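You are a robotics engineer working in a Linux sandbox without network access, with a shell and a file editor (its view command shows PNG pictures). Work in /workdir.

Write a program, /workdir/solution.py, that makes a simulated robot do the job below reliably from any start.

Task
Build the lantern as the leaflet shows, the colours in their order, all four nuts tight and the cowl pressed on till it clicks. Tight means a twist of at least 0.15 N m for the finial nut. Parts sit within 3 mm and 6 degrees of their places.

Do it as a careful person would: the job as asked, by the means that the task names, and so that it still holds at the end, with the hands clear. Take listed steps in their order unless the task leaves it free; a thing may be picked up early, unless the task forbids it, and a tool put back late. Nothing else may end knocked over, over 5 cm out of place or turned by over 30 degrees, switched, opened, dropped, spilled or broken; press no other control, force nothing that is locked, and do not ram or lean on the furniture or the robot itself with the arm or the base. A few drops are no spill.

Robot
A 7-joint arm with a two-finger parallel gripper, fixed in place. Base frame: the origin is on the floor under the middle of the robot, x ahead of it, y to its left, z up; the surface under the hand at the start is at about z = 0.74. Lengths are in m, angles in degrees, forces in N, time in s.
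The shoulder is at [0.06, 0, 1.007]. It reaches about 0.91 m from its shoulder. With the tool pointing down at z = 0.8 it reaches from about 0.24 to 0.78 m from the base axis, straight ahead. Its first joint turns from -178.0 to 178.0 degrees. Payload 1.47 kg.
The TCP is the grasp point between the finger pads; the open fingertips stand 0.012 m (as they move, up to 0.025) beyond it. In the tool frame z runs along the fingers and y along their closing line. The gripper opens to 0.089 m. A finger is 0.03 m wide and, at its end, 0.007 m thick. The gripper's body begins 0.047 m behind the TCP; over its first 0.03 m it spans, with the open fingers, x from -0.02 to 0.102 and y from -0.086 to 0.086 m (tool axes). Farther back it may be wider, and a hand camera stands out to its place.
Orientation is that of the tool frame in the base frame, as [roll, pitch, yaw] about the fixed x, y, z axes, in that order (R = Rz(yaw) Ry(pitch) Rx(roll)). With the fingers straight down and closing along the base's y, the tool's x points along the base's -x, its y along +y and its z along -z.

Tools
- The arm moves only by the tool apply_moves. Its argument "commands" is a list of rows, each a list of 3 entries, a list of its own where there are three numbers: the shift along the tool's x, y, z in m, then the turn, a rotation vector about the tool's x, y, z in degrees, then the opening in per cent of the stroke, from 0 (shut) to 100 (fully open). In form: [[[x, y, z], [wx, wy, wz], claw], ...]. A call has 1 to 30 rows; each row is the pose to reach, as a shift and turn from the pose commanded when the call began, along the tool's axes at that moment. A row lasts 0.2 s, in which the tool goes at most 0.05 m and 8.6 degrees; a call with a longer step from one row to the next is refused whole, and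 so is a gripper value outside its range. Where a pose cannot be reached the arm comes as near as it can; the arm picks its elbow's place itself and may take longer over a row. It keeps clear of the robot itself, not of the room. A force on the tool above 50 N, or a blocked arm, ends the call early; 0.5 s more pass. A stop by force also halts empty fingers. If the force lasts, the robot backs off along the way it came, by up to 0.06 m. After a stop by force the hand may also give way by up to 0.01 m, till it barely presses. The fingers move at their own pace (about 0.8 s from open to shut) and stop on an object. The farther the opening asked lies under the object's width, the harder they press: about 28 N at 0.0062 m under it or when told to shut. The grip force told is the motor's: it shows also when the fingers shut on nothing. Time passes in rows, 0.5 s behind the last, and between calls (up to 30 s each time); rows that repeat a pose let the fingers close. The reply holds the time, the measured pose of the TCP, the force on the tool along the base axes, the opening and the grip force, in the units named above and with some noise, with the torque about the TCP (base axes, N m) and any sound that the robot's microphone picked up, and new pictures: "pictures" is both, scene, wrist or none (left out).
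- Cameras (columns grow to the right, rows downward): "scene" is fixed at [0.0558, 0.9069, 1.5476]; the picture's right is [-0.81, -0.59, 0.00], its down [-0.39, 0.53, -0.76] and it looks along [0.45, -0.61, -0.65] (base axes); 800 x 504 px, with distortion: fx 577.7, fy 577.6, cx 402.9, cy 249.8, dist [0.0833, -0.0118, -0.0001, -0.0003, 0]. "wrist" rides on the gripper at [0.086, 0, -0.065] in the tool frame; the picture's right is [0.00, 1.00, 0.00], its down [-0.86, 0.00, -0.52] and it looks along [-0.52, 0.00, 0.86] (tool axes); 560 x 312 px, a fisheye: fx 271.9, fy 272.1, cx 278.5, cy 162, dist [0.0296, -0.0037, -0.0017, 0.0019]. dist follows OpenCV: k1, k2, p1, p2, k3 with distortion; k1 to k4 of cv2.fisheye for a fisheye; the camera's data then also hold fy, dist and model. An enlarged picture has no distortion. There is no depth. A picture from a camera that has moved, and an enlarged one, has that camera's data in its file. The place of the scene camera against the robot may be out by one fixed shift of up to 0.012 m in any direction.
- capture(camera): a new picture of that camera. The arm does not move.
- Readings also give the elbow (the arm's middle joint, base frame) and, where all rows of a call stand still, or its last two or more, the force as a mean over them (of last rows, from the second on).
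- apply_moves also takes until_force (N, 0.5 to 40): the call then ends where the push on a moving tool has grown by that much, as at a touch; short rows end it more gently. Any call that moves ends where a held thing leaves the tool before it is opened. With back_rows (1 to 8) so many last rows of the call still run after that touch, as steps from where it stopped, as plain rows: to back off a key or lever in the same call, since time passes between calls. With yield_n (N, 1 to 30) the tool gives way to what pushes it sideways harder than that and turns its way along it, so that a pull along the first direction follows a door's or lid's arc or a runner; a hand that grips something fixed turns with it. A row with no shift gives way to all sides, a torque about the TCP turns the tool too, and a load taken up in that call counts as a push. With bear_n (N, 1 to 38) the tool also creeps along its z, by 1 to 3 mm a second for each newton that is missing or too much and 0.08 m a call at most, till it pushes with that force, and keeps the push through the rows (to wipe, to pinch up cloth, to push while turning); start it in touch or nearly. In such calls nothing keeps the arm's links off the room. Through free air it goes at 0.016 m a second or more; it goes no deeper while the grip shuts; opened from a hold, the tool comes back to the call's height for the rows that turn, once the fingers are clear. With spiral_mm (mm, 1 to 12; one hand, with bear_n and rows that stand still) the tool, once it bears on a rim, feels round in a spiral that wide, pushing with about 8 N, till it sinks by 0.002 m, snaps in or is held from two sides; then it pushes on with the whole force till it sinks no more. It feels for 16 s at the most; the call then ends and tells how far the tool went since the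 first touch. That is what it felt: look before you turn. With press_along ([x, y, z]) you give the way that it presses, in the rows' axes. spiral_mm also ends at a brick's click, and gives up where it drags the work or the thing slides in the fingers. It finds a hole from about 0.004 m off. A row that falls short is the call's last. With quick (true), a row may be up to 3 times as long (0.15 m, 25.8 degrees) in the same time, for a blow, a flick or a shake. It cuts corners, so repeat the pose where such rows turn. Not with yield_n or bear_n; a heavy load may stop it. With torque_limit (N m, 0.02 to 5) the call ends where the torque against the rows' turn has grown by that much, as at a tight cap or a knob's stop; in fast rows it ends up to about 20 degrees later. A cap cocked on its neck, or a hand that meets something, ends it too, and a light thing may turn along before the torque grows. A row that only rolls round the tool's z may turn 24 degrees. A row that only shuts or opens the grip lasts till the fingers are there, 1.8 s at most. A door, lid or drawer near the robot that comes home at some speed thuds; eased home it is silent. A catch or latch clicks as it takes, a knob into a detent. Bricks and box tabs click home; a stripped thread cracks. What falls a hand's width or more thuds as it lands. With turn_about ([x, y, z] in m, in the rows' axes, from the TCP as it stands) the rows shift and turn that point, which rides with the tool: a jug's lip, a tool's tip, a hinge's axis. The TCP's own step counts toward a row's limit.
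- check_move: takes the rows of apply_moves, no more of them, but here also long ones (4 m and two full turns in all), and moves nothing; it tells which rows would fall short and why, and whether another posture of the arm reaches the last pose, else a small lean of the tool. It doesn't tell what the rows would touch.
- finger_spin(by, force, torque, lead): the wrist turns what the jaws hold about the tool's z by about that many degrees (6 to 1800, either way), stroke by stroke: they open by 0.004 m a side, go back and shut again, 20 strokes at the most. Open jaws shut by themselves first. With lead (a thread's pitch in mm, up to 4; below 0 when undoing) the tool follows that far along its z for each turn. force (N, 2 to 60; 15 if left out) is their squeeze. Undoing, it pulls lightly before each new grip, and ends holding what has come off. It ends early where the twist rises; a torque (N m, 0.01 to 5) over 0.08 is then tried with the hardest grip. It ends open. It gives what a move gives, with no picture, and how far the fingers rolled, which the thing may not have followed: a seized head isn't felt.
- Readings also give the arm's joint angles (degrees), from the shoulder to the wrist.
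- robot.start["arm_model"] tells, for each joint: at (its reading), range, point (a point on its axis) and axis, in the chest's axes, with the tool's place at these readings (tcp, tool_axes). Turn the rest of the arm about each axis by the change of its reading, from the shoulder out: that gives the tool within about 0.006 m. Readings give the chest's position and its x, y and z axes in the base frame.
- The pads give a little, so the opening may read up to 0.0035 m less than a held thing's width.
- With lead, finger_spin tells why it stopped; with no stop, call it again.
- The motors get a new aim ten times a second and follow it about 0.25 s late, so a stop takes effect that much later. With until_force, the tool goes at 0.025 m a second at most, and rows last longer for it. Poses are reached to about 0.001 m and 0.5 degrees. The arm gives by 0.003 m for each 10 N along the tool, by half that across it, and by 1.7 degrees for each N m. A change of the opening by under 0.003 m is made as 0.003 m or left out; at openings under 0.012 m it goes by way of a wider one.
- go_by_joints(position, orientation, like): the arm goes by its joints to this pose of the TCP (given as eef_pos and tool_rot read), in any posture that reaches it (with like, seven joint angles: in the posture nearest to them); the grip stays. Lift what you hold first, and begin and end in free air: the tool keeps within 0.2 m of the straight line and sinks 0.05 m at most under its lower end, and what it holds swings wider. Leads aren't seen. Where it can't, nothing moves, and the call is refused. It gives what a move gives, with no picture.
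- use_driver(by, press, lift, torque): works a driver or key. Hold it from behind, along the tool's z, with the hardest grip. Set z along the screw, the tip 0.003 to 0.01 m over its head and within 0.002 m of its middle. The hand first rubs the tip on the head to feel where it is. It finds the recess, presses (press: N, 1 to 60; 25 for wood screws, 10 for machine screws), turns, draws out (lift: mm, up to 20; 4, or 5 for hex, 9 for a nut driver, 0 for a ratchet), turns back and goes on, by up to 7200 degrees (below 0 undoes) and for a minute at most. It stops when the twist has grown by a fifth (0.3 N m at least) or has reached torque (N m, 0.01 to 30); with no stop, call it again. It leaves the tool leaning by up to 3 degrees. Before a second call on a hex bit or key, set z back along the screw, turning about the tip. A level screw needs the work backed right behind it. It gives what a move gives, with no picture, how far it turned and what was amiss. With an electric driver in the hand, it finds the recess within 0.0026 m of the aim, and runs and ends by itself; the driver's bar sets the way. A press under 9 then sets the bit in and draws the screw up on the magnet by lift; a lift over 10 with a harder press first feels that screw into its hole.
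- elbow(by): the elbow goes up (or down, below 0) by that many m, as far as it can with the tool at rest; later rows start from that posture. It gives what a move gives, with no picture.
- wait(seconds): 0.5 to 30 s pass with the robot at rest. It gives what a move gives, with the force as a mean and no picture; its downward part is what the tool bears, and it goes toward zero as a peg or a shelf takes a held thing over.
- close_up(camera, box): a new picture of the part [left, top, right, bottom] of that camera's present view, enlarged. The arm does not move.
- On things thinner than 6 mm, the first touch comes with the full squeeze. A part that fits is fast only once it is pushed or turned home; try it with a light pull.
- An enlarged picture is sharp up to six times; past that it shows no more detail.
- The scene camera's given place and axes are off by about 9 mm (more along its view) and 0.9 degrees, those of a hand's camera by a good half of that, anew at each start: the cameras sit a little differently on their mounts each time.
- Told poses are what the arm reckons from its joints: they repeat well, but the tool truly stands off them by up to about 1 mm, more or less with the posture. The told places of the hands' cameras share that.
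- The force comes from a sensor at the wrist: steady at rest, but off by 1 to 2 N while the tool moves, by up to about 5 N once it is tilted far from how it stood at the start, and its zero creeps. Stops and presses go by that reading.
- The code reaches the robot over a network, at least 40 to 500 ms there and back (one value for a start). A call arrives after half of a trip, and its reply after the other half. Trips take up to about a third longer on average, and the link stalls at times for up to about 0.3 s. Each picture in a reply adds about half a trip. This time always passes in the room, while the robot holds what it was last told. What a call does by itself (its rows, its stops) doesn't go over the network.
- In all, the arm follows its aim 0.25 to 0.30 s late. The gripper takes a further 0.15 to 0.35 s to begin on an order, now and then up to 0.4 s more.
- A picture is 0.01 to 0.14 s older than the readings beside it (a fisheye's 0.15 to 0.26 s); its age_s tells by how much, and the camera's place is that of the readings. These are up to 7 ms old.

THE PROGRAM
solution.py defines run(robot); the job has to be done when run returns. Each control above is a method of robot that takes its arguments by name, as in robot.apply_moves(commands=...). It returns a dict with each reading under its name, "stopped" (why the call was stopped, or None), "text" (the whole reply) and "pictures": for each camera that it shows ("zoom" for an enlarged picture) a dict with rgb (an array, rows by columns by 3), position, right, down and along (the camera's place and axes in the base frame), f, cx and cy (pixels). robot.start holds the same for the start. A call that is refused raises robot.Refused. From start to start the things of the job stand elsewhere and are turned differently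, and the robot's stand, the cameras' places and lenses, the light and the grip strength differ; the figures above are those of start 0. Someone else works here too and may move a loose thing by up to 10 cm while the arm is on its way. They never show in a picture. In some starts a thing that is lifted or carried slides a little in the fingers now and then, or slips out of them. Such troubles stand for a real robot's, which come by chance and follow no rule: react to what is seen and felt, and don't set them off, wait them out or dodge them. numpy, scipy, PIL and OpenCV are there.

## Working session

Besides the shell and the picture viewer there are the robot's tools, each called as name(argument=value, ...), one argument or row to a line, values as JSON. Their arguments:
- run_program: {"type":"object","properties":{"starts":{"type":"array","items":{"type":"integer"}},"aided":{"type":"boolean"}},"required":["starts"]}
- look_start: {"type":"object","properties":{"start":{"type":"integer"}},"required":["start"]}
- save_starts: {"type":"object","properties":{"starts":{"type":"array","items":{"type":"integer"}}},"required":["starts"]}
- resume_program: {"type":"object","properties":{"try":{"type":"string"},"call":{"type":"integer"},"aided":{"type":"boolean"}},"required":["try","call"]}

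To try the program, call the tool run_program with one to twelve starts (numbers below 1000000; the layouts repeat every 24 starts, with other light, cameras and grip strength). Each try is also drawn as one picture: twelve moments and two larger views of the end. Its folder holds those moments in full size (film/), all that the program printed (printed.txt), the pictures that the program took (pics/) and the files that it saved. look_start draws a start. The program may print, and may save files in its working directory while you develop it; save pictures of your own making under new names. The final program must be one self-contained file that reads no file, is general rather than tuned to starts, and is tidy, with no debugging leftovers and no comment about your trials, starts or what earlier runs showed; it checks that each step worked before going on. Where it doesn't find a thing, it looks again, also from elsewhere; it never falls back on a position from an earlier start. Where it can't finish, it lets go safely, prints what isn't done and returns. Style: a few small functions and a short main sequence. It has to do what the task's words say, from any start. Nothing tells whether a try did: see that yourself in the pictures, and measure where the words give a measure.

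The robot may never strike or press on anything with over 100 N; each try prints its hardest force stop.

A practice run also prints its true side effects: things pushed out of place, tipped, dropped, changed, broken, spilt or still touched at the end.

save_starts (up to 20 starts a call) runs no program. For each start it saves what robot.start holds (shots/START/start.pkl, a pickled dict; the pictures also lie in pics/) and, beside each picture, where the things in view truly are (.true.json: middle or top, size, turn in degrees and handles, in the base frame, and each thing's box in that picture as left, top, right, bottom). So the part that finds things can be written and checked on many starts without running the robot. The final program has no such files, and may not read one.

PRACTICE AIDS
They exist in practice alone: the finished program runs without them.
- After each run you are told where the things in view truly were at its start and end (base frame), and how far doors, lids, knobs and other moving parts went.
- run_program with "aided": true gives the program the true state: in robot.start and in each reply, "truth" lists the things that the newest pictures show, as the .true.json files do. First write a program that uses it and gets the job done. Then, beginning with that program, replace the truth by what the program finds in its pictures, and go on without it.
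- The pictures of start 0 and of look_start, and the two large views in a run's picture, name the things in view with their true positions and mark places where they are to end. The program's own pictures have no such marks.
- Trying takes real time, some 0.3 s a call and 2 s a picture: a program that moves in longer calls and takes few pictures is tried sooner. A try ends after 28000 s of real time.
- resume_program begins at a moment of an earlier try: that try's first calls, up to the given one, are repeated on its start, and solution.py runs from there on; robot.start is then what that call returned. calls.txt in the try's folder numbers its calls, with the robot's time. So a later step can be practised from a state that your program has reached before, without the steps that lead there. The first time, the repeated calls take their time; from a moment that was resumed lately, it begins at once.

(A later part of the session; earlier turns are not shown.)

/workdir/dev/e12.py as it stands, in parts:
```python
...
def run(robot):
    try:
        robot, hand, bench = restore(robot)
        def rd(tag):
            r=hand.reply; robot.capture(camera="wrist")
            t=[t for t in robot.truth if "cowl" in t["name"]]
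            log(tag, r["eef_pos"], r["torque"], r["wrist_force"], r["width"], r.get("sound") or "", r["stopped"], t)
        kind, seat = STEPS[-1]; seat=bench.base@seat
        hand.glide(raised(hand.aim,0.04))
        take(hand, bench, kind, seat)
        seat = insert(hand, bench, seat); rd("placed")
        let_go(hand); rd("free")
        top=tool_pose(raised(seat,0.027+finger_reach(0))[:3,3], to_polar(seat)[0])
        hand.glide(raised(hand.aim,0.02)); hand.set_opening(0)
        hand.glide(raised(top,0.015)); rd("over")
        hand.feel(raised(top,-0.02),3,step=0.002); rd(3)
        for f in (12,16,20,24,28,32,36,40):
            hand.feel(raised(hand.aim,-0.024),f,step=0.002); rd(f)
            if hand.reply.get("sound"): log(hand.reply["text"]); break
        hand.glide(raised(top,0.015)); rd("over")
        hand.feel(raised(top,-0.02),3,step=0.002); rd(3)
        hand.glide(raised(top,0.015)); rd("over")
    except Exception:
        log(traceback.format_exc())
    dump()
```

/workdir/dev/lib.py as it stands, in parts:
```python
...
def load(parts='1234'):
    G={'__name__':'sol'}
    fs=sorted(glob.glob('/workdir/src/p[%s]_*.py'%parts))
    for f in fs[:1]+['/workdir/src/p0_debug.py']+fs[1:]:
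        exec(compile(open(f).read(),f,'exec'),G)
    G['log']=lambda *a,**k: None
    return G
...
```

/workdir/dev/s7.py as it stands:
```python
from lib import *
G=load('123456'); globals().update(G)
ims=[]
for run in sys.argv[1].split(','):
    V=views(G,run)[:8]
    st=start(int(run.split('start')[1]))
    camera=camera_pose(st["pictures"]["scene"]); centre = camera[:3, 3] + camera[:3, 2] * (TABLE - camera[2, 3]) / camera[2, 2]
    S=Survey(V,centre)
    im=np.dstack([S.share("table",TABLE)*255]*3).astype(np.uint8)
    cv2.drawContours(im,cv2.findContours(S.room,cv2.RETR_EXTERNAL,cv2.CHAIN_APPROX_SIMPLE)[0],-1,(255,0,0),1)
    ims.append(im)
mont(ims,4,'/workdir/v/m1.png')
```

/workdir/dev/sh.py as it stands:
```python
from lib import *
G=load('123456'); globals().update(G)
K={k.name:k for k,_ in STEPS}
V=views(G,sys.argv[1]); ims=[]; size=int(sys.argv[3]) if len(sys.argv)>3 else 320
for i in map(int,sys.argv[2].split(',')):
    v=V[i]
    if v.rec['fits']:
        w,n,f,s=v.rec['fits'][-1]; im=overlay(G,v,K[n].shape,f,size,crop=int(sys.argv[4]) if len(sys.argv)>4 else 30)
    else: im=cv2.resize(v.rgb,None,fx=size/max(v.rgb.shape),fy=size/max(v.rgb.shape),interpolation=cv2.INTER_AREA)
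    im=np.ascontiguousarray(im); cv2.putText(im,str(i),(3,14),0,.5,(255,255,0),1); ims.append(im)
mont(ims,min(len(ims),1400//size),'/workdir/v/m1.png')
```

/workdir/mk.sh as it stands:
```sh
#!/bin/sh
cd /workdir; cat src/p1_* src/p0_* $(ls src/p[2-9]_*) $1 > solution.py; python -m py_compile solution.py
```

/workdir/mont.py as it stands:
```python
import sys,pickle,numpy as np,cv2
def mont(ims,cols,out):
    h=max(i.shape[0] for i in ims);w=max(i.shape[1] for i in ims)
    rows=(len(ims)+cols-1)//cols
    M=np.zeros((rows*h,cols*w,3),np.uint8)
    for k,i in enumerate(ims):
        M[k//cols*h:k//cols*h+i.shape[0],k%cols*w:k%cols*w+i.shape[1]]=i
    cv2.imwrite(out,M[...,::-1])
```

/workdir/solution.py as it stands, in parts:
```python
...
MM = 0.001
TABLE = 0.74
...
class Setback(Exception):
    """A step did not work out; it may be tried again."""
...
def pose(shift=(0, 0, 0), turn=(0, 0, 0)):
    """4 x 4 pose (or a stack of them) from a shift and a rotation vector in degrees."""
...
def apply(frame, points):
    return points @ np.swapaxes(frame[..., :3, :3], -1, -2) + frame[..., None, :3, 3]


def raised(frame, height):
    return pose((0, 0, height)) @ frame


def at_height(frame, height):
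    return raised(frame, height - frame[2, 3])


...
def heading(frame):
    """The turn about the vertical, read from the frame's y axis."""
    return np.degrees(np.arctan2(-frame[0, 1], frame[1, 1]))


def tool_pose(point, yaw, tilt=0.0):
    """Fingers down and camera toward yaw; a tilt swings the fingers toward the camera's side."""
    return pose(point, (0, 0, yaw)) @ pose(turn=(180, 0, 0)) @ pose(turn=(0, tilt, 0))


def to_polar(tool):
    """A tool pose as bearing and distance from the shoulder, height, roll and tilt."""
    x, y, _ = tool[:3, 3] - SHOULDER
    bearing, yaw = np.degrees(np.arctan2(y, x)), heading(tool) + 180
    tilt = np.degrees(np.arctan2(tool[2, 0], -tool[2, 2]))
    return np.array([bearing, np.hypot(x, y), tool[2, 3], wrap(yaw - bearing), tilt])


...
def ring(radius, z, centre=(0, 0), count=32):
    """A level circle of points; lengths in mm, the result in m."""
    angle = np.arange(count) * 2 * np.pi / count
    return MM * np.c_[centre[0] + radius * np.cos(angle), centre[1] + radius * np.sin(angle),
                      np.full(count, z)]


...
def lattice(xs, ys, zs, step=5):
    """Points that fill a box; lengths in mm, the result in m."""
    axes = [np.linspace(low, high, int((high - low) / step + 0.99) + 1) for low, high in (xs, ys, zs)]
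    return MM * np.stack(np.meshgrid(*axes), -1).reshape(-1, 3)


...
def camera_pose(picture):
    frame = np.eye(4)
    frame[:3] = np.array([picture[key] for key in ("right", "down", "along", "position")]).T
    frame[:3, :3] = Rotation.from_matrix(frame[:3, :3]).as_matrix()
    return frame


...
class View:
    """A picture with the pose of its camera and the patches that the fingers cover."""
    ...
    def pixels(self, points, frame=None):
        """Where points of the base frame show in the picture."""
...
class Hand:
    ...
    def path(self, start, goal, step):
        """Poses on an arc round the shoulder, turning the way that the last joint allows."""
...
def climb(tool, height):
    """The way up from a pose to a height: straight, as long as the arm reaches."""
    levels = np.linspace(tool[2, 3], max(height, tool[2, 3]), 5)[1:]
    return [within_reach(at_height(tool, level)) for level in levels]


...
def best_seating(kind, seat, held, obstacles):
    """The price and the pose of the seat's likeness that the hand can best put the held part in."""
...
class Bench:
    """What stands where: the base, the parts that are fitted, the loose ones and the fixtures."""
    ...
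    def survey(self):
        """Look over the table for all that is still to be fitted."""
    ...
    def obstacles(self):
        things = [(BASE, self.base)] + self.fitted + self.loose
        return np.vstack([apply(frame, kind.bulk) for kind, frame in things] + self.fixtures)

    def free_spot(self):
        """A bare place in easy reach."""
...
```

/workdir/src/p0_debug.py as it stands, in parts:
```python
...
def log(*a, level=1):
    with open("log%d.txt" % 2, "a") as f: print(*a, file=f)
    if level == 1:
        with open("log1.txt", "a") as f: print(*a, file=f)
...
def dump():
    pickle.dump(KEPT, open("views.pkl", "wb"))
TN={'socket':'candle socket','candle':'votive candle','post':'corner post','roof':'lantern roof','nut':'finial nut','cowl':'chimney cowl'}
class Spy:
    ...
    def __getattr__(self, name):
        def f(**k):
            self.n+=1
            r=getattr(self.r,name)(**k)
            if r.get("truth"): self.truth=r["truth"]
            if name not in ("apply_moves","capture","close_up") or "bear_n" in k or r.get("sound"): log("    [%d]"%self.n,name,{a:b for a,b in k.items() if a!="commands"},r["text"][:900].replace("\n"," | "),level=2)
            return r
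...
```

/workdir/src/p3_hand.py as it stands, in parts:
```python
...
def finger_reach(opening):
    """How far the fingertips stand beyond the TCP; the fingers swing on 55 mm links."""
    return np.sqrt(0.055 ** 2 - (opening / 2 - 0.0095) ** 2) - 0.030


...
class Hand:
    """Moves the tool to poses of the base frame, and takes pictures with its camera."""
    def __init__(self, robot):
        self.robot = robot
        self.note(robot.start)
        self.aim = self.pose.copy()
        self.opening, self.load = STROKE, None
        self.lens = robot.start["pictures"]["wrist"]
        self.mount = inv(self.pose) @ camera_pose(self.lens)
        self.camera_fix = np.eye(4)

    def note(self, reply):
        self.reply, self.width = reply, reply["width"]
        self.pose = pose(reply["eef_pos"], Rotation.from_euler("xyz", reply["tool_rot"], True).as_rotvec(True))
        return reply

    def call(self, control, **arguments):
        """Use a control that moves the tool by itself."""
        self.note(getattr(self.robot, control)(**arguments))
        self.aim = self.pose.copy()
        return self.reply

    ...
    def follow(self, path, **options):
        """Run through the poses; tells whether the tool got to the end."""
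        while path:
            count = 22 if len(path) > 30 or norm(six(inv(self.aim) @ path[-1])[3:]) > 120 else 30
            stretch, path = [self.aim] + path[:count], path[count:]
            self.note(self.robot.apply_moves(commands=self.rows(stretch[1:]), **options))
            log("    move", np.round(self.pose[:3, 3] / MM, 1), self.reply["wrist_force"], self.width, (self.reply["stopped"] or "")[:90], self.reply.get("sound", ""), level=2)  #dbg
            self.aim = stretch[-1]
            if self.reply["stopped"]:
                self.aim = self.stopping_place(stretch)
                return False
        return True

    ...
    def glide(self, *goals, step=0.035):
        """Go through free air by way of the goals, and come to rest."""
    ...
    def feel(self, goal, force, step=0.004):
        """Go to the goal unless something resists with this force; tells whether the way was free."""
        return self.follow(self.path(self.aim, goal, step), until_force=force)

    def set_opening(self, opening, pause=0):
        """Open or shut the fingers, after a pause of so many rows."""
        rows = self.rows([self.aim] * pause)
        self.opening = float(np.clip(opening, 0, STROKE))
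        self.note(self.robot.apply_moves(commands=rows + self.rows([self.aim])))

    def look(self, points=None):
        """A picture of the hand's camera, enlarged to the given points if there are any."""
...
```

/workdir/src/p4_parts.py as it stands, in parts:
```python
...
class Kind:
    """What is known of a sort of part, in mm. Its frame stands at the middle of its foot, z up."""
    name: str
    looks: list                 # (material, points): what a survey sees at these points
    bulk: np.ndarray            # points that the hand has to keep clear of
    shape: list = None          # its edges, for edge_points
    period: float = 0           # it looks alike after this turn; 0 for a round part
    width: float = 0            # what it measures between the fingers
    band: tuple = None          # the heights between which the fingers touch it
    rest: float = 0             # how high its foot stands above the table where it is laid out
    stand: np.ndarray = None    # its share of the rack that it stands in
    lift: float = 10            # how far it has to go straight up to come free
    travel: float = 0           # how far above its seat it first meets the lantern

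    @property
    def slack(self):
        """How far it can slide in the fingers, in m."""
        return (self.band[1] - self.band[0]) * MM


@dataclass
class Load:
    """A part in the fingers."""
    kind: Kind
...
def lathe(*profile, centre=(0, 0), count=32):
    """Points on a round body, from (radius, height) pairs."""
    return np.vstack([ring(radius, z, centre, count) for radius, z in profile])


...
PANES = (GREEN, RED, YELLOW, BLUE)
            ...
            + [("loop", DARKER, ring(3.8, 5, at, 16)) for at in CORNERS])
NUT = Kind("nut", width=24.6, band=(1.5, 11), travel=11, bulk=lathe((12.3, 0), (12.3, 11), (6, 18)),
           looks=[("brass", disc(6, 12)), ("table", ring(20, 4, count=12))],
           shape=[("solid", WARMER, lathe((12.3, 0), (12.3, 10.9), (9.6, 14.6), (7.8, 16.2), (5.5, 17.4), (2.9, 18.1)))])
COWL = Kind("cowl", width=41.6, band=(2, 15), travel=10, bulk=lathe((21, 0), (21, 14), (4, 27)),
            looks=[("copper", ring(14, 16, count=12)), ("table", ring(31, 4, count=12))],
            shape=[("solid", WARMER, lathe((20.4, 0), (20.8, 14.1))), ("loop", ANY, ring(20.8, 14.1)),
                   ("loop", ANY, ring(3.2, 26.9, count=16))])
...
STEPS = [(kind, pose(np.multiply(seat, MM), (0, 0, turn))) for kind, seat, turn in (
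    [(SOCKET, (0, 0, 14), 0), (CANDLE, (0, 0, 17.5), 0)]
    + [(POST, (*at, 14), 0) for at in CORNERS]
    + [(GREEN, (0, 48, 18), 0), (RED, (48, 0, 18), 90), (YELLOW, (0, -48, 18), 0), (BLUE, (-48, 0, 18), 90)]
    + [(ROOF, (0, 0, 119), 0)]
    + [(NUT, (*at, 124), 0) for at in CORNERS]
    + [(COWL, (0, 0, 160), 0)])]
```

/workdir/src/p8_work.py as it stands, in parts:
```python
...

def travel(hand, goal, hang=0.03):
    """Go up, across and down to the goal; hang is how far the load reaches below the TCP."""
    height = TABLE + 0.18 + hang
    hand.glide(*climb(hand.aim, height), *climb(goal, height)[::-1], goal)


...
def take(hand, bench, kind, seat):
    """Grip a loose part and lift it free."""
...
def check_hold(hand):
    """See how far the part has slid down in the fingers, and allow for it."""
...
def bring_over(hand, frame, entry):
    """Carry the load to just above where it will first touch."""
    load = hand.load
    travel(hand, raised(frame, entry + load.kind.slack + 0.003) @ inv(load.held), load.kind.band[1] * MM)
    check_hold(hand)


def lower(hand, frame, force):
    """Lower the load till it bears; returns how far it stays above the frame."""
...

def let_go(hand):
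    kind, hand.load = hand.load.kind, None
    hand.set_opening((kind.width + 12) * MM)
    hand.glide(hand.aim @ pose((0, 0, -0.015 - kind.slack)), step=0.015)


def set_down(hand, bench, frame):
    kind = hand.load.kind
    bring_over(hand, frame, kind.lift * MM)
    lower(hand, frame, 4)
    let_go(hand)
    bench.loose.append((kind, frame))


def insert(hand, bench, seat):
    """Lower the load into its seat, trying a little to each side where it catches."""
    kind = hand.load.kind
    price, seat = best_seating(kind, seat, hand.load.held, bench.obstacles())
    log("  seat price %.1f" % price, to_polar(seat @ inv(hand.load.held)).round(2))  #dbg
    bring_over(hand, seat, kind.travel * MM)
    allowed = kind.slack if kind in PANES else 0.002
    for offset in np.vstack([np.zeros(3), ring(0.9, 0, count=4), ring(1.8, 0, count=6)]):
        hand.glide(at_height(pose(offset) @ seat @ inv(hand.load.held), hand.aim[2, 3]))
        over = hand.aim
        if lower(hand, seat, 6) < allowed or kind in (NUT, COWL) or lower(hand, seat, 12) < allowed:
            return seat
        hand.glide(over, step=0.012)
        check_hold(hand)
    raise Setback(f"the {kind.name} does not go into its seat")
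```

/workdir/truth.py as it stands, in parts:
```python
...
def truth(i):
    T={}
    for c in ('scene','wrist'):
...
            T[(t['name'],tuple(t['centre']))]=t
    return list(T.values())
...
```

```bash
cd /workdir && cat runs/022_start0/log1.txt | tail -n +10 | sed "s/the force on the tool changed by as much as was asked; the commanded pose.*got//; s/'name': 'chimney cowl', //; s/'size': .0.042, 0.042, 0.027., //" | cut -c1-250
```

```text
over [0.5503, 0.1502, 0.9667] [0.03, -0.03, -0.01] [-0.3, -0.2, 0.0] 0.0  None [{'centre': [0.55, 0.15, 0.916], 'yaw': -10.0, 'tilt': 0, 'foot_top_z': [0.903, 0.93]}]
3 [0.5502, 0.1502, 0.9542] [0.0, -0.04, 0.0] [-0.5, -0.1, 0.6] 0.0  stopped in row 8:  [{'centre': [0.551, 0.15, 0.916], 'yaw': -10.0, 'tilt': 0, 'foot_top_z': [0.903, 0.93]}]
12 [0.551, 0.1501, 0.954] [-0.03, -0.04, -0.01] [-0.8, -0.1, 1.1] 0.0  stopped in row 6:  [{'centre': [0.551, 0.15, 0.916], 'yaw': -10.0, 'tilt': 0, 'foot_top_z': [0.903, 0.93]}]
16 [0.5507, 0.15, 0.9529] [0.0, -0.02, 0.0] [-0.7, -0.1, 0.8] 0.0  stopped in row 8:  [{'centre': [0.551, 0.15, 0.915], 'yaw': -10.0, 'tilt': 0, 'foot_top_z': [0.901, 0.928]}]
20 [0.5506, 0.1497, 0.9529] [-0.01, -0.03, 0.0] [-0.9, -0.2, 1.3] 0.0  stopped in row 8:  [{'centre': [0.551, 0.15, 0.915], 'yaw': -10.0, 'tilt': 0, 'foot_top_z': [0.901, 0.928]}]
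24 [0.5503, 0.1498, 0.9529] [-0.01, 0.01, -0.01] [-0.8, -0.2, 1.5] 0.0  stopped in row 10:  [{'centre': [0.551, 0.15, 0.915], 'yaw': -10.0, 'tilt': 0, 'foot_top_z': [0.901, 0.928]}]
28 [0.5508, 0.1498, 0.9528] [0.0, 0.01, 0.0] [-0.8, -0.2, 2.5] 0.0  stopped in row 10:  [{'centre': [0.551, 0.15, 0.915], 'yaw': -10.0, 'tilt': 0, 'foot_top_z': [0.901, 0.928]}]
32 [0.5507, 0.15, 0.9528] [0.0, 0.0, 0.0] [-0.9, -0.5, 3.3] 0.0  stopped in row 12:  [{'centre': [0.551, 0.15, 0.915], 'yaw': -10.0, 'tilt': 0, 'foot_top_z': [0.901, 0.928]}]
36 [0.5509, 0.15, 0.9528] [-0.01, 0.02, 0.0] [-1.2, -0.7, 3.8] 0.0  stopped in row 13:  [{'centre': [0.551, 0.15, 0.915], 'yaw': -10.0, 'tilt': 0, 'foot_top_z': [0.901, 0.928]}]
40 [0.5509, 0.15, 0.9528] [-0.03, 0.0, -0.01] [-2.5, -1.0, 4.7] 0.0  stopped in row 13:  [{'centre': [0.551, 0.15, 0.915], 'yaw': -10.0, 'tilt': 0, 'foot_top_z': [0.901, 0.928]}]
over [0.5496, 0.1495, 0.9652] [0.0, -0.01, 0.0] [-0.1, 0.0, 0.1] 0.0  None [{'centre': [0.551, 0.15, 0.915], 'yaw': -10.0, 'tilt': 0, 'foot_top_z': [0.901, 0.928]}]
3 [0.5502, 0.1499, 0.9527] [0.0, -0.01, 0.0] [-0.3, -0.1, 0.7] 0.0  stopped in row 9:  [{'centre': [0.551, 0.15, 0.915], 'yaw': -10.0, 'tilt': 0, 'foot_top_z': [0.901, 0.928]}]
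over [0.55, 0.1499, 0.9667] [-0.06, -0.04, -0.01] [-0.3, 0.4, -0.2] 0.0  None [{'centre': [0.551, 0.15, 0.915], 'yaw': -10.0, 'tilt': 0, 'foot_top_z': [0.901, 0.928]}]
```

```bash
cd /workdir && sed -i 's/for f in (12,16,20,24,28,32,36,40):/for f in (12,18):/; s/if hand.reply.get("sound"): log(hand.reply\["text"\]); break/log(list(hand.reply), hand.reply["text"].replace("\\n"," | "))/' dev/e12.py && ./mk.sh "/tmp/st.py dev/e12.py"
```

```text
(no output)
```

resume_program(
  try="016_start0",
  call=199,
  aided=true,
)

```text
start 0: the program ran to its end; ended at 681 s after 34 calls; force stops 0; side effects: none; picture: runs/023_start0/film.png
truly, at the start (base frame, m): candle socket middle [0.415, 0.31, 0.75], turned -162.0 degrees; votive candle middle [0.429, -0.065, 0.767], turned 36.0 degrees; corner post middle [0.768, 0.061, 0.818], turned -87.0 degrees; blue pane middle [0.599, 0.33, 0.802], turned -81.0 degrees; corner post middle [0.771, 0.001, 0.818], turned -87.0 degrees; yellow pane middle [0.5, 0.315, 0.802], turned -81.0 degrees; corner post middle [0.773, -0.058, 0.818], turned -87.0 degrees; red pane middle [0.648, 0.338, 0.802], turned -81.0 degrees; corner post middle [0.776, -0.118, 0.818], turned -87.0 degrees; green pane middle [0.549, 0.323, 0.802], turned -81.0 degrees; lantern roof middle [0.577, 0.546, 0.766], turned -149.0 degrees; finial nut middle [0.364, 0.156, 0.749], turned 130.0 degrees; finial nut middle [0.372, -0.181, 0.749], turned -75.0 degrees; finial nut middle [0.586, -0.024, 0.749], turned 74.0 degrees; finial nut middle [0.512, -0.026, 0.749], turned -81.0 degrees; chimney cowl middle [0.421, 0.126, 0.753], turned -85.0 degrees
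truly, at the end (base frame, m): corner post middle [0.598, 0.198, 0.807], turned -90.0 degrees; blue pane middle [0.503, 0.15, 0.809], turned -90.0 degrees; corner post middle [0.599, 0.102, 0.807], turned -90.0 degrees; corner post middle [0.502, 0.198, 0.807], turned -90.0 degrees; corner post middle [0.502, 0.102, 0.807], turned -90.0 degrees; green pane middle [0.55, 0.198, 0.809], turned 180.0 degrees; lantern roof middle [0.551, 0.15, 0.885], turned -180.0 degrees; finial nut middle [0.598, 0.198, 0.875], turned 80.0 degrees; finial nut middle [0.372, -0.181, 0.749], turned -75.0 degrees; finial nut middle [0.586, -0.024, 0.749], turned 74.0 degrees; finial nut middle [0.512, -0.026, 0.749], turned -81.0 degrees; chimney cowl middle [0.551, 0.15, 0.915], turned -9.0 degrees; lantern base middle [0.55, 0.15, 0.807], turned -90.0 degrees; slotted block middle [0.574, 0.327, 0.756], turned -81.0 degrees; post block middle [0.772, -0.028, 0.77], turned -88.0 degrees
```

```bash
cd /workdir && cat runs/023_start0/log1.txt | grep "eef_pos"
```

```text
['stopped', 'text', 't', 'eef_pos', 'tool_rot', 'wrist_force', 'torque', 'width', 'finger_force', 'joint angles', 'elbow', "joints allow a turn about the tool's z of", 'chest position', 'chest axes', 'stopped in row 6', 'truth', 'pictures'] t: 671.5 | eef_pos: [0.5502, 0.1494, 0.954] | tool_rot: [-179.8, -0.2, 16.9] | wrist_force: [-0.7, 0.4, 1.6] | torque: [0.01, -0.04, -0.01] | width: 0.0 | finger_force: 21.9 | joint angles: [-6.6, 9.4, 25.0, 108.7, -4.3, 62.6, 3.1] | elbow: [0.1569, 0.011, 1.288] | joints allow a turn about the tool's z of: [170.0, -180.0] | chest position: [-0.0001, 0.0, 1.007] | chest axes: [[1.0, 0.0, 0.0], [0.0, 1.0, 0.0], [0.0, 0.0, 1.0]] | stopped in row 6: the force on the tool changed by as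 much as was asked; the commanded pose now lies on the row's line, as far along as the tool got
['stopped', 'text', 't', 'eef_pos', 'tool_rot', 'wrist_force', 'torque', 'width', 'finger_force', 'joint angles', 'elbow', "joints allow a turn about the tool's z of", 'chest position', 'chest axes', 'heard', 'stopped in row 8', 'truth', 'pictures'] t: 674.2 | eef_pos: [0.5506, 0.15, 0.9529] | tool_rot: [179.9, 0.0, 16.9] | wrist_force: [-1.2, -0.1, 1.7] | torque: [0.02, -0.06, 0.0] | width: 0.0 | finger_force: 22.2 | joint angles: [-6.3, 9.8, 24.8, 108.4, -4.7, 62.8, 3.5] | elbow: [0.159, 0.0112, 1.2881] | joints allow a turn about the tool's z of: [170.0, -180.0] | chest position: [-0.0002, 0.0, 1.007] | chest axes: [[1.0, 0.0, 0.0001], [0.0, 1.0, 0.0], [-0.0001, 0.0, 1.0]] | heard: snap | stopped in row 8: the force on the tool changed by as much as was asked; the commanded pose now lies on the row's line, as far along as the tool got
```

```bash
cd /workdir && python - <<'E'
import re
def sub(f,a,b,n=1):
    s=open(f).read(); assert a in s,(f,a); open(f,'w').write(s.replace(a,b) if n==0 else s.replace(a,b,n))
sub('src/p0_debug.py','r.get("sound")','r.get("heard")')
sub('src/p3_hand.py','self.reply.get("sound", "")','self.reply.get("heard", "")')
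sub('src/p8_work.py','hand.reply.get("sound")','hand.reply.get("heard")')
sub('src/p3_hand.py','''        self.robot = robot
''','''        self.robot, self.heard = robot, ""
''')
sub('src/p3_hand.py','''        self.reply, self.width = reply, reply["width"]
''','''        self.reply, self.width = reply, reply["width"]
        self.heard += str(reply.get("heard", ""))
''')
sub('src/p4_parts.py','(NUT, (*at, 124), 0)','(NUT, (*at, 125), 0)')
sub('src/p4_parts.py','(COWL, (0, 0, 160), 0)','(COWL, (0, 0, 161), 0)')
sub('src/p4_parts.py','''    travel: float = 0           # how far above its seat it first meets the lantern
''','''    travel: float = 0           # how far above its seat it first meets the lantern
    proud: float = 0            # how far above its seat it stays till it is screwed or pressed home
''')
sub('src/p4_parts.py','''band=(1.5, 11), travel=11, bulk=lathe((12.3, 0), (12.3, 11), (6, 18))''','''band=(1.5, 11), travel=10, proud=6.2, bulk=lathe((12.3, 0), (12.3, 11), (3, 19))''')
sub('src/p4_parts.py','''band=(2, 15), travel=10,''','''band=(2, 15), travel=10, proud=1.5,''')
sub('src/p4_parts.py','''        return (self.band[1] - self.band[0]) * MM
''','''        return (self.band[1] - self.band[0]) * MM

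    @property
    def height(self):
        return self.bulk[:, 2].max()
''')
sub('src/p8_work.py','''def travel(hand, goal, hang=0.03):
    """Go up, across and down to the goal; hang is how far the load reaches below the TCP."""
    height = TABLE + 0.18 + hang
''','''def travel(hand, goal):
    """Go up, across and down to the goal."""
    height = TABLE + 0.19 + (norm(hand.load.held[:3, 3]) if hand.load else 0.03)
''')
sub('src/p8_work.py',''' @ inv(load.held), load.kind.band[1] * MM)''',''' @ inv(load.held))''')
s=open('src/p8_work.py').read()
i=s.index('    allowed = kind.slack if')
s=s[:i]+'''    allowed = kind.slack if kind in PANES else (kind.proud + 2) * MM
    for offset in np.vstack([np.zeros(3), ring(0.9, 0, count=4), ring(1.8, 0, count=6)]):
        hand.glide(at_height(pose(offset) @ seat @ inv(hand.load.held), hand.aim[2, 3]))
        over = hand.aim
        if lower(hand, seat, 6) < allowed or lower(hand, seat, 12) < allowed:
            return seat
        hand.glide(over, step=0.012)
        check_hold(hand)
    raise Setback(f"the {kind.name} does not go into its seat")


def press(hand, kind, seat, force):
    """Press on a part's top with shut fingers; returns how far it stands above its seat."""
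    top = raised(seat, kind.height + finger_reach(0))[:3, 3]
    tool = tool_pose(top, heading(hand.aim) + 180)
    hand.glide(at_height(hand.aim, max(hand.aim[2, 3], top[2] + kind.slack + 0.01)))
    hand.set_opening(0)
    hand.glide(at_height(tool, hand.aim[2, 3]))
    over = hand.aim
    hand.feel(raised(tool, -0.005 - force * 0.0004), force, step=0.003)
    above = hand.pose[2, 3] - top[2]
    log("  pressed %.1f" % (above / MM), hand.reply["wrist_force"], hand.reply.get("heard") or "")  #dbg
    hand.glide(over)
    return above


def screw_down(hand):
    """Spin the held nut down its rod till it is tight."""
    hand.load = None
    for _ in range(4):
        reply = hand.call("finger_spin", by=1200, force=15, torque=0.18, lead=1.0)
        log("  spin", reply.get("fingers rolled"), reply.get("strokes"), reply["stopped"], reply.get("heard") or "", "t %.0f" % reply["t"])  #dbg
        if reply["stopped"]:
            break
    else:
        raise Setback("the nut does not tighten")
    reply = hand.call("finger_spin", by=40, force=60, torque=0.24)
    log("  spin", reply.get("fingers rolled"), reply.get("strokes"), reply["stopped"], reply.get("heard") or "", "t %.0f" % reply["t"])  #dbg
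    hand.opening = hand.width
'''
s=s.replace('''def let_go(hand):
    kind, hand.load = hand.load.kind, None
''','''def let_go(hand, kind):
    hand.load = None
''').replace("    let_go(hand)\n","    let_go(hand, kind)\n")
open('src/p8_work.py','w').write(s)
E
cat > src/p9_main.py <<'E'


# ---------------------------------------------------------------- the job

def fit(hand, bench, kind, seat):
    """Take a loose part and put it home."""
    take(hand, bench, kind, seat)
    if best_seating(kind, seat, hand.load.held, bench.obstacles())[0] > 60 or kind is NUT and to_polar(hand.pose)[4] > 2:
        set_down(hand, bench, best_seating(kind, bench.free_spot(), hand.load.held, bench.obstacles())[1])
        take(hand, bench, kind, seat)
    seat = insert(hand, bench, seat)
    doubtful = (hand.pose @ hand.load.held)[2, 3] - seat[2, 3] > 0.002
    if kind is NUT:
        screw_down(hand)
    let_go(hand, kind)
    if doubtful or kind.proud:
        if press(hand, kind, seat, 32 if kind is COWL else 10) > 0.002:
            raise Setback(f"the {kind.name} is not home")
    bench.fitted.append((kind, seat))


def recover(hand, bench):
    """After a setback: put down what is held, and draw the fingers clear."""
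    load = hand.load
    if load and hand.width > load.kind.width * MM / 2:
        hand.glide(*climb(hand.aim, TABLE + 0.25), step=0.012)
        set_down(hand, bench, load.origin)
    hand.load = None
    hand.set_opening(max(hand.opening, hand.width + 0.012))


def run(robot):
    robot = Spy(robot)  #dbg
    try:
        hand = Hand(robot)
        bench = Bench(hand)
        for kind, seat in STEPS:
            log(kind.name.upper())  #dbg
            for attempt in range(3):
                try:
                    if attempt or bench.base is None:
                        bench.survey()
                        if attempt: log_truth(hand, kind)  #dbg
                    fit(hand, bench, kind, bench.base @ seat)
                    break
                except Setback as trouble:
                    log("SETBACK", trouble, hand.width, hand.reply.get("heard"), "t %.0f" % hand.reply["t"], (hand.pose[:3, 3] * 1000).round(), hand.load and ((hand.pose @ hand.load.held - hand.load.origin)[:3, 3] * 1000).round())  #dbg
                    recover(hand, bench)
            else:
                log("GAVE UP")
                break
        hand.glide(*climb(hand.aim, 1.08))
        hand.look(); log_truth(hand, None)  #dbg
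    except Exception:
        log(traceback.format_exc())
    dump()
E
cat >> src/p0_debug.py <<'E'
def log_truth(hand, kind):
    tr = getattr(hand.robot, "truth", None) or []
    log("  TRUTH", [(t["name"], t["centre"], t.get("tilt")) for t in tr if kind and t["name"]==TN.get(kind.name,kind.name)])
E
sed -i 's/\$1 > solution.py/$1 > solution.py/' mk.sh; ./mk.sh
```

```text
(no output)
```

run_program(
  starts=[9,2,4,5],
  aided=true,
)

```text
start 9: the program ran to its end; ended at 976 s after 293 calls; force stops 0; side effects: none; picture: runs/024_start9/film.png
truly, at the start (base frame, m): candle socket middle [0.36, 0.168, 0.75], turned -149.0 degrees; votive candle middle [0.73, -0.071, 0.767], turned -78.0 degrees; corner post middle [0.614, 0.001, 0.818], turned -91.0 degrees; blue pane middle [0.568, 0.3, 0.802], turned -91.0 degrees; corner post middle [0.613, -0.059, 0.818], turned -91.0 degrees; yellow pane middle [0.468, 0.302, 0.802], turned -91.0 degrees; corner post middle [0.612, -0.119, 0.818], turned -91.0 degrees; red pane middle [0.618, 0.299, 0.802], turned -91.0 degrees; corner post middle [0.611, -0.179, 0.818], turned -91.0 degrees; green pane middle [0.518, 0.301, 0.802], turned -91.0 degrees; lantern roof middle [0.625, 0.466, 0.766], turned -96.0 degrees; finial nut middle [0.453, -0.186, 0.749], turned -47.0 degrees; finial nut middle [0.427, 0.101, 0.749], turned 104.0 degrees; finial nut middle [0.731, -0.143, 0.749], turned 62.0 degrees; finial nut middle [0.683, 0.12, 0.749], turned -171.0 degrees; chimney cowl middle [0.424, -0.033, 0.753], turned -27.0 degrees
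truly, at the end (base frame, m): corner post middle [0.598, 0.198, 0.807], turned 179.0 degrees; blue pane middle [0.502, 0.15, 0.809], turned -90.0 degrees; corner post middle [0.502, 0.198, 0.807], turned 0.0 degrees; corner post middle [0.502, 0.102, 0.807], turned -90.0 degrees; green pane middle [0.549, 0.199, 0.809], turned 180.0 degrees; lantern roof middle [0.55, 0.151, 0.885], turned -90.0 degrees; finial nut middle [0.598, 0.198, 0.875], turned -23.0 degrees; finial nut middle [0.598, 0.102, 0.875], turned 160.0 degrees; finial nut middle [0.731, -0.143, 0.749], turned 62.0 degrees; finial nut middle [0.683, 0.12, 0.749], turned -171.0 degrees; chimney cowl middle [0.424, -0.033, 0.753], turned -27.0 degrees; lantern base middle [0.55, 0.15, 0.807], turned -90.0 degrees; slotted block middle [0.542, 0.3, 0.756], turned -91.0 degrees; post block middle [0.612, -0.089, 0.77], turned -91.0 degrees; leaflet middle [0.849, 0.345, 0.873], turned -80.0 degrees

start 2: the program ran to its end; ended at 1373 s after 291 calls; force stops 0; side effects: none; picture: runs/024_start2/film.png
truly, at the start (base frame, m): candle socket middle [0.391, 0.267, 0.75], turned -25.0 degrees; votive candle middle [0.39, 0.134, 0.767], turned -166.0 degrees; corner post middle [0.605, 0.066, 0.818], turned -85.0 degrees; blue pane middle [0.517, 0.409, 0.802], turned -77.0 degrees; corner post middle [0.61, 0.006, 0.818], turned -85.0 degrees; yellow pane middle [0.42, 0.387, 0.802], turned -77.0 degrees; corner post middle [0.616, -0.054, 0.818], turned -85.0 degrees; red pane middle [0.566, 0.421, 0.802], turned -77.0 degrees; corner post middle [0.621, -0.113, 0.818], turned -85.0 degrees; green pane middle [0.468, 0.398, 0.802], turned -77.0 degrees; lantern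 roof middle [0.699, 0.567, 0.766], turned -89.0 degrees; finial nut middle [0.724, 0.179, 0.749], turned 128.0 degrees; finial nut middle [0.446, 0.058, 0.749], turned 126.0 degrees; finial nut middle [0.621, -0.188, 0.749], turned -45.0 degrees; finial nut middle [0.492, -0.165, 0.749], turned -68.0 degrees; chimney cowl middle [0.479, -0.081, 0.753], turned -18.0 degrees
truly, at the end (base frame, m): corner post middle [0.598, 0.152, 0.807], turned -91.0 degrees; blue pane middle [0.502, 0.201, 0.809], turned -90.0 degrees; yellow pane middle [0.55, 0.152, 0.809], turned 180.0 degrees; corner post middle [0.502, 0.249, 0.807], turned 0.0 degrees; corner post middle [0.502, 0.153, 0.807], turned -90.0 degrees; lantern roof middle [0.55, 0.2, 0.885], turned -90.0 degrees; finial nut middle [0.502, 0.152, 0.875], turned 106.0 degrees; finial nut middle [0.598, 0.248, 0.875], turned 107.0 degrees; finial nut middle [0.502, 0.248, 0.875], turned 22.0 degrees; finial nut middle [0.598, 0.152, 0.875], turned -58.0 degrees; chimney cowl middle [0.55, 0.2, 0.915], turned 11.0 degrees; lantern base middle [0.55, 0.2, 0.807], turned -90.0 degrees; slotted block middle [0.493, 0.404, 0.756], turned -77.0 degrees; post block middle [0.612, -0.024, 0.77], turned -85.0 degrees

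start 4: the program ran to its end; ended at 1309 s after 290 calls; force stops 0; side effects: none; picture: runs/024_start4/film.png
truly, at the start (base frame, m): candle socket middle [0.753, 0.094, 0.75], turned 48.0 degrees; votive candle middle [0.463, -0.243, 0.767], turned 117.0 degrees; corner post middle [0.667, -0.117, 0.818], turned -68.0 degrees; blue pane middle [0.54, 0.279, 0.802], turned -104.0 degrees; corner post middle [0.69, -0.173, 0.818], turned -68.0 degrees; yellow pane middle [0.443, 0.303, 0.802], turned -104.0 degrees; corner post middle [0.712, -0.228, 0.818], turned -68.0 degrees; red pane middle [0.589, 0.267, 0.802], turned -104.0 degrees; corner post middle [0.734, -0.284, 0.818], turned -68.0 degrees; green pane middle [0.492, 0.291, 0.802], turned -104.0 degrees; lantern roof middle [0.629, 0.464, 0.766], turned -99.0 degrees; finial nut middle [0.543, -0.057, 0.749], turned 39.0 degrees; finial nut middle [0.61, -0.037, 0.749], turned -129.0 degrees; finial nut middle [0.51, -0.372, 0.749], turned 122.0 degrees; finial nut middle [0.445, -0.018, 0.749], turned 61.0 degrees; chimney cowl middle [0.536, -0.304, 0.753], turned -122.0 degrees
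truly, at the end (base frame, m): blue pane middle [0.553, 0.1, 0.809], turned -90.0 degrees; corner post middle [0.648, 0.052, 0.807], turned 0.0 degrees; yellow pane middle [0.6, 0.052, 0.809], turned -180.0 degrees; corner post middle [0.552, 0.148, 0.807], turned 1.0 degrees; corner post middle [0.552, 0.052, 0.807], turned -91.0 degrees; lantern roof middle [0.601, 0.1, 0.885], turned -90.0 degrees; finial nut middle [0.648, 0.052, 0.875], turned 35.0 degrees; finial nut middle [0.552, 0.148, 0.875], turned -132.0 degrees; finial nut middle [0.552, 0.052, 0.875], turned 159.0 degrees; finial nut middle [0.648, 0.148, 0.875], turned 58.0 degrees; chimney cowl middle [0.601, 0.1, 0.915], turned -77.0 degrees; lantern base middle [0.6, 0.1, 0.807], turned -90.0 degrees; slotted block middle [0.516, 0.285, 0.756], turned -104.0 degrees; leaflet middle [0.932, 0.272, 0.873], turned -83.0 degrees

start 5: the program ran to its end; ended at 551 s after 229 calls; force stops 0; side effects: none; picture: runs/024_start5/film.png
truly, at the start (base frame, m): candle socket middle [0.445, 0.18, 0.75], turned 28.0 degrees; votive candle middle [0.685, -0.123, 0.767], turned -3.0 degrees; corner post middle [0.648, 0.135, 0.818], turned -83.0 degrees; blue pane middle [0.553, 0.474, 0.802], turned -80.0 degrees; corner post middle [0.655, 0.075, 0.818], turned -83.0 degrees; yellow pane middle [0.455, 0.456, 0.802], turned -80.0 degrees; corner post middle [0.662, 0.016, 0.818], turned -83.0 degrees; red pane middle [0.603, 0.482, 0.802], turned -80.0 degrees; corner post middle [0.669, -0.044, 0.818], turned -83.0 degrees; green pane middle [0.504, 0.465, 0.802], turned -80.0 degrees; lantern roof middle [0.47, 0.695, 0.766], turned 136.0 degrees; finial nut middle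 [0.368, 0.293, 0.749], turned 112.0 degrees; finial nut middle [0.369, -0.15, 0.749], turned 53.0 degrees; finial nut middle [0.569, 0.136, 0.749], turned -132.0 degrees; finial nut middle [0.432, 0.266, 0.749], turned -135.0 degrees; chimney cowl middle [0.558, 0.043, 0.753], turned -145.0 degrees
truly, at the end (base frame, m): votive candle middle [0.551, 0.299, 0.785], turned -48.0 degrees; corner post middle [0.598, 0.252, 0.807], turned 180.0 degrees; blue pane middle [0.552, 0.348, 0.809], turned 180.0 degrees; corner post middle [0.599, 0.348, 0.807], turned 0.0 degrees; yellow pane middle [0.502, 0.3, 0.809], turned -90.0 degrees; corner post middle [0.502, 0.252, 0.807], turned 0.0 degrees; red pane middle [0.551, 0.252, 0.809], turned 180.0 degrees; corner post middle [0.502, 0.348, 0.807], turned 0.0 degrees; green pane middle [0.599, 0.3, 0.809], turned -90.0 degrees; lantern roof middle [0.47, 0.695, 0.766], turned 136.0 degrees; finial nut middle [0.368, 0.293, 0.749], turned 112.0 degrees; finial nut middle [0.369, -0.15, 0.749], turned 53.0 degrees; finial nut middle [0.569, 0.136, 0.749], turned -132.0 degrees; finial nut middle [0.432, 0.266, 0.749], turned -135.0 degrees; chimney cowl middle [0.558, 0.043, 0.753], turned -145.0 degrees
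```

```bash
cd /workdir; cat > dev/sum.py <<'E'
import sys,glob,re
for d in sorted(glob.glob('/workdir/runs/%s_*'%sys.argv[1]),key=lambda d:int(d.split('start')[1])):
    if len(sys.argv)>2 and d.split('start')[1] not in sys.argv[2].split(','): continue
    print('=====',d.split('/')[-1]); cur=''; out=[]; spins=[]; press=[]; tb=False
    for l in open(d+'/log1.txt').read().splitlines():
        if re.match(r'^[A-Z ]+$',l) and l!='GAVE UP': cur=l.lower(); continue
        if l.startswith('Traceback'): tb=True
        if tb: out.append(l[:160]); continue
        l=re.sub(r' +',' ',l).replace('; the commanded pose is now the measured one','')
        if l.startswith(' spin'): spins.append(l.split()[1].replace('.0','')+('!' if 'rose' in l else '' if 'None' in l else '?'+l))
        elif l.startswith(' pressed'): press.append(cur[0]+l.split()[1]+('*' if 'snap' in l else ''))
        elif l.startswith(' down'):
            z=float(l.split('[')[1].split()[2]); 
            if z>{'nut':7.6,'cowl':3.2}.get(cur,2) or l.split()[1]!='6': out.append(cur+':'+l.split('] [')[0][:40])
        elif l.startswith(' held change'):
            z=float(l.split('[')[1].split()[2])
            if abs(z)>1.5 and cur!='candle': out.append(cur+': held %.1f (%s)'%(z,sup))
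        elif ' sup ' in l:
            sup=l.split(' sup ')[1].split()[0]
            if float(sup)<0.4 and not l.startswith(' hold'): out.append(cur+':'+l[:110])
        elif l.startswith(('SETBACK','GAVE',' TRUTH [(',' NOTE')): out.append(cur+': '+l[:260])
    print('\n'.join(out)); print('spins',' '.join(spins),'| press',' '.join(press))
E
python dev/sum.py 024; grep -h "find leaflet\|find base" runs/024_start{5,9}/log2.txt
```

```text
===== 024_start2
yellow pane: near #39 [146] [419.8 386.3 751.4] sup 0.34 t 376 err [-0.2 -0.7 -0.6] tilt 0 dyaw 0.4
nut: down 6 [-0.7 -0.2 9. -0. -0.1 -0.3
nut: down 12 [-0.2 -1.3 5.9 -0.2 -0.2 -0.3
spins 1080 900 183! 1! 1090 900 183! 1! 1110 900 134! 1! 1090 900 133! 1! | press n-0.2 n-0.1 n0.2 n0.2 c0.2*
===== 024_start4

spins 1070 900 207! 1! 1090 900 183! 1! 1060 900 197! 1! 1060 900 207! 1! | press n-0.3 n-0.3 n-0.2 n-0.2 c-0.6*
===== 024_start5
socket: SETBACK the base was not found 0.0887 None t 27 [ 501. -164. 1100.] None
socket:  TRUTH [('candle socket', [0.445, 0.18, 0.75], 0)]
roof: inspect #50 [190] [439.3 663.2 740.3] sup 0.24 t 491 err [-30.7 -31.8 0.3] tilt 0 dyaw -0.3
roof: SETBACK the roof is not where it was seen 0.016 None t 491 [396. 589. 949.] None
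roof:  TRUTH [('lantern roof', [0.47, 0.695, 0.766], 0)]
roof: SETBACK no roof was found 0.028 None t 519 [ 457. -188. 1100.] None
roof:  TRUTH [('lantern roof', [0.47, 0.695, 0.766], 0)]
roof: SETBACK no roof was found 0.04 None t 545 [ 104. 468. 1100.] None
roof: GAVE UP
spins  | press 
===== 024_start9
post: SETBACK the arm was stopped: stopped in row 6: the held thing left the tool 0.0 None t 130 [614. 1. 908.] [ 0. -0. 46.]
post:  TRUTH [('corner post', [0.614, 0.002, 0.818], 0), ('corner post', [0.613, -0.059, 0.818], 0), ('corner post', [0.612, -0.119, 0.818], 0), ('corner post', [0.611, -0.179, 0.818], 0)]
post: held -3.1 (0.66)
post: held -3.1 (0.64)
yellow pane: near #49 [172] [467.5 302.1 751.6] sup 0.39 t 382 err [-0.5 0.1 -0.4] tilt 0 dyaw 0.1
nut: down 4 [-0.2 -0.6 0. -0.1 0.2 -0.3
nut: held -11.9 (0.06)
nut: SETBACK the arm fell short 0.0413 None t 930 [688. 121. 819.] None
nut: SETBACK the arm fell short 0.0528 None t 936 [ 661. 119. 1061.] None
nut:  TRUTH [('finial nut', [0.598, 0.198, 0.875], 0), ('finial nut', [0.598, 0.102, 0.875], 0), ('finial nut', [0.731, -0.143, 0.749], 0), ('finial nut', [0.683, 0.12, 0.749], 0)]
nut: SETBACK the arm fell short 0.0413 None t 972 [687. 121. 819.] None
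nut: GAVE UP
Traceback (most recent call last):
  File "solution.py", line 1047, in run
    hand.glide(*climb(hand.aim, 1.08))
    ~~~~~~~~~~^^^^^^^^^^^^^^^^^^^^^^^^
  File "solution.py", line 404, in glide
    raise Setback("the arm fell short")
<run_path>.Setback: the arm fell short

spins 1050 910 207! 1! 1060 910 183! 1! | press n0.3 n0.1
  find leaflet 0.12 [0.061 0.44  0.   ]
  find base 0.67 [0.553 0.3   0.   ]
  find leaflet 0.43 [ 0.617 -0.336  0.   ]
  find base 0.79 [0.543 0.152 0.   ]
  find leaflet 0.85 [0.743 0.328 0.   ]
```

```bash
cd /workdir && awk '/^NUT/{n++} n==3' runs/024_start9/log2.txt | grep -v "find" | head -24 | cut -c1-220; cd dev; python s7.py 024_start5; cp ../v/m1.png ../v/m2.png; python sh.py 024_start5 "1,3,5,7" 560
```

```text
NUT
    move [607.3 108.7 948.9] [0.8, -1.6, -0.3] 0.0  
    miss [-0.28  0.1  -0.16  0.18 -0.1   0.04]
  inspect #64 [266] [683.1 120.6 740. ] sup 0.74 t 924 err [0.1 0.6 0.5] tilt 0
  grasp price 1.3 roll 79 tilt 0
    move [687.7 121.1 819. ] [3.1, -0.8, 22.4] 0.0413  
    miss [  0.54   4.61 -18.08   1.4    0.2   -0.1 ]
SETBACK the arm fell short 0.0413 None t 930 [688. 121. 819.] None
    move [ 660.9  119.  1061.4] [0.1, -0.5, -0.4] 0.0528  
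    miss [  0.89 -11.09  18.6   -1.3   -0.3    0.  ]
SETBACK the arm fell short 0.0528 None t 936 [ 661.  119. 1061.] None
    move [ 661.2  118.6 1080.1] [0.4, -0.2, 0.1] 0.0647  
    miss [-0.4  0.3 -0.1 -0.2  0.2  0. ]
    move [ 328.   239.8 1099.1] [0.9, -1.4, 0.3] 0.0647  
    miss [-0.73  0.42  0.64  0.    0.2  -0.01]
    move [ 452.7  199.  1099.9] [0.8, -2.0, -0.2] 0.0647  
    miss [ 0.13  0.12  0.23 -0.02 -0.1   0.15]
    move [ 412.3   74.3 1100.1] [0.7, -1.6, -0.2] 0.0647  
    miss [ 0.09 -0.13 -0.07  0.    0.   -0.01]
    move [ 498.8  -24.4 1099.9] [0.8, -1.6, 0.0] 0.0647  
    miss [-0.47  0.55 -0.24  0.05  0.    0.07]
    move [ 401.7 -112.1 1099.7] [0.7, -1.4, -0.4] 0.0647  
    miss [-0.47  0.32  0.1   0.06  0.2   0.08]
    move [ 428.6 -240.2 1099.9] [0.4, -1.2, -0.5] 0.0647  
```

View /workdir/v/m1.png

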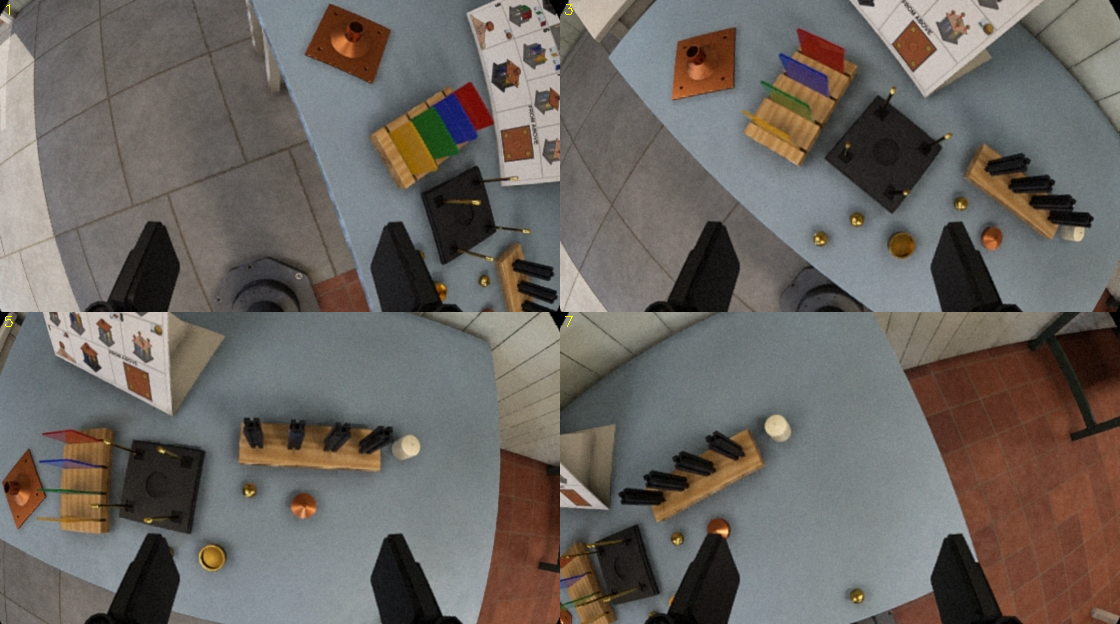

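View /workdir/v/m2.png

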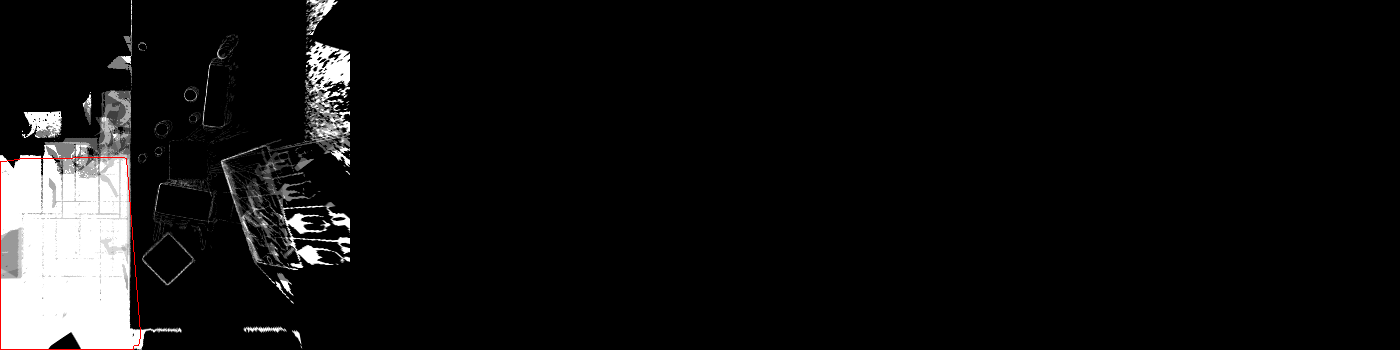

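View /workdir/runs/024_start9/film/11_976s.png

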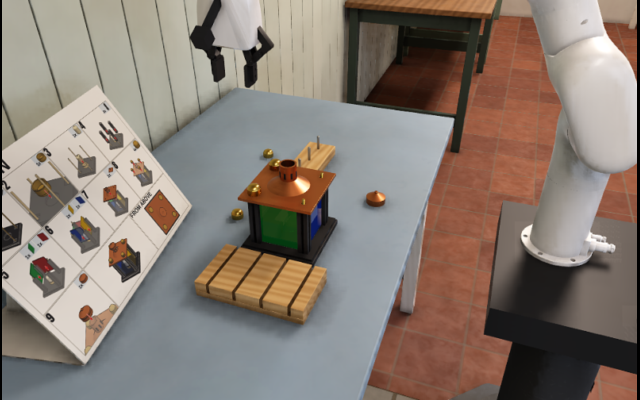

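```bash
cd /workdir && cat truth.py; python - <<'E'
import sys; sys.path.insert(0,'dev')
from lib import *
G=load('123456'); globals().update(G)
for s in range(24):
    T=truth(s); st=start(s)
    camera=camera_pose(st["pictures"]["scene"]); c = camera[:3, 3] + camera[:3, 2] * (TABLE - camera[2, 3]) / camera[2, 2]
    b=[t for t in T if t['name']=='lantern base'][0]; l=[t for t in T if t['name']=='leaflet']
    print(s,'centre',c[:2].round(2),'base',b['centre'][:2],'bearing %.0f'%np.degrees(np.arctan2(b['centre'][1],b['centre'][0]-.06)),b['yaw'],'leaf',l and (l[0]['centre'][:2],l[0]['yaw']))
E
cat > dev/e13.py <<'E'

def run(robot):
    hand=Hand(robot); out=[]
    cam=robot.start["pictures"]["scene"]
    p=np.array([0.40,0.35,1.1]); d=np.array(cam["position"])-p
    yaw=np.degrees(np.arctan2(d[1],d[0]))
    hand.glide(tool_pose(p,yaw,30))
    for o in (0.0888,0.06,0.04,0.02,0):
        hand.set_opening(o)
        v=View(cam,camera_pose(cam)); s=v.pixels(apply(hand.pose,lattice((0,0),(-110,110),(-130,30),999)))
        r=robot.close_up(camera="scene",box=[int(x) for x in (*s.min(0),*s.max(0))])
        out.append((r["pictures"]["zoom"],hand.pose,hand.width))
    pickle.dump(out,open("hand.pkl","wb"))
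E
cat src/p1_* src/p0_* src/p[2-8]_* dev/e13.py > solution.py
```

```text
import json,pickle,numpy as np
def truth(i):
    T={}
    for c in ('scene','wrist'):
        for t in json.load(open(f'/workdir/shots/{i}/pics/000_{c}.true.json'))['things']:
            T[(t['name'],tuple(t['centre']))]=t
    return list(T.values())
def start(i): return pickle.load(open(f'/workdir/shots/{i}/start.pkl','rb'))Traceback (most recent call last):
  File "<stdin>", line 7, in <module>
IndexError: list index out of range
```

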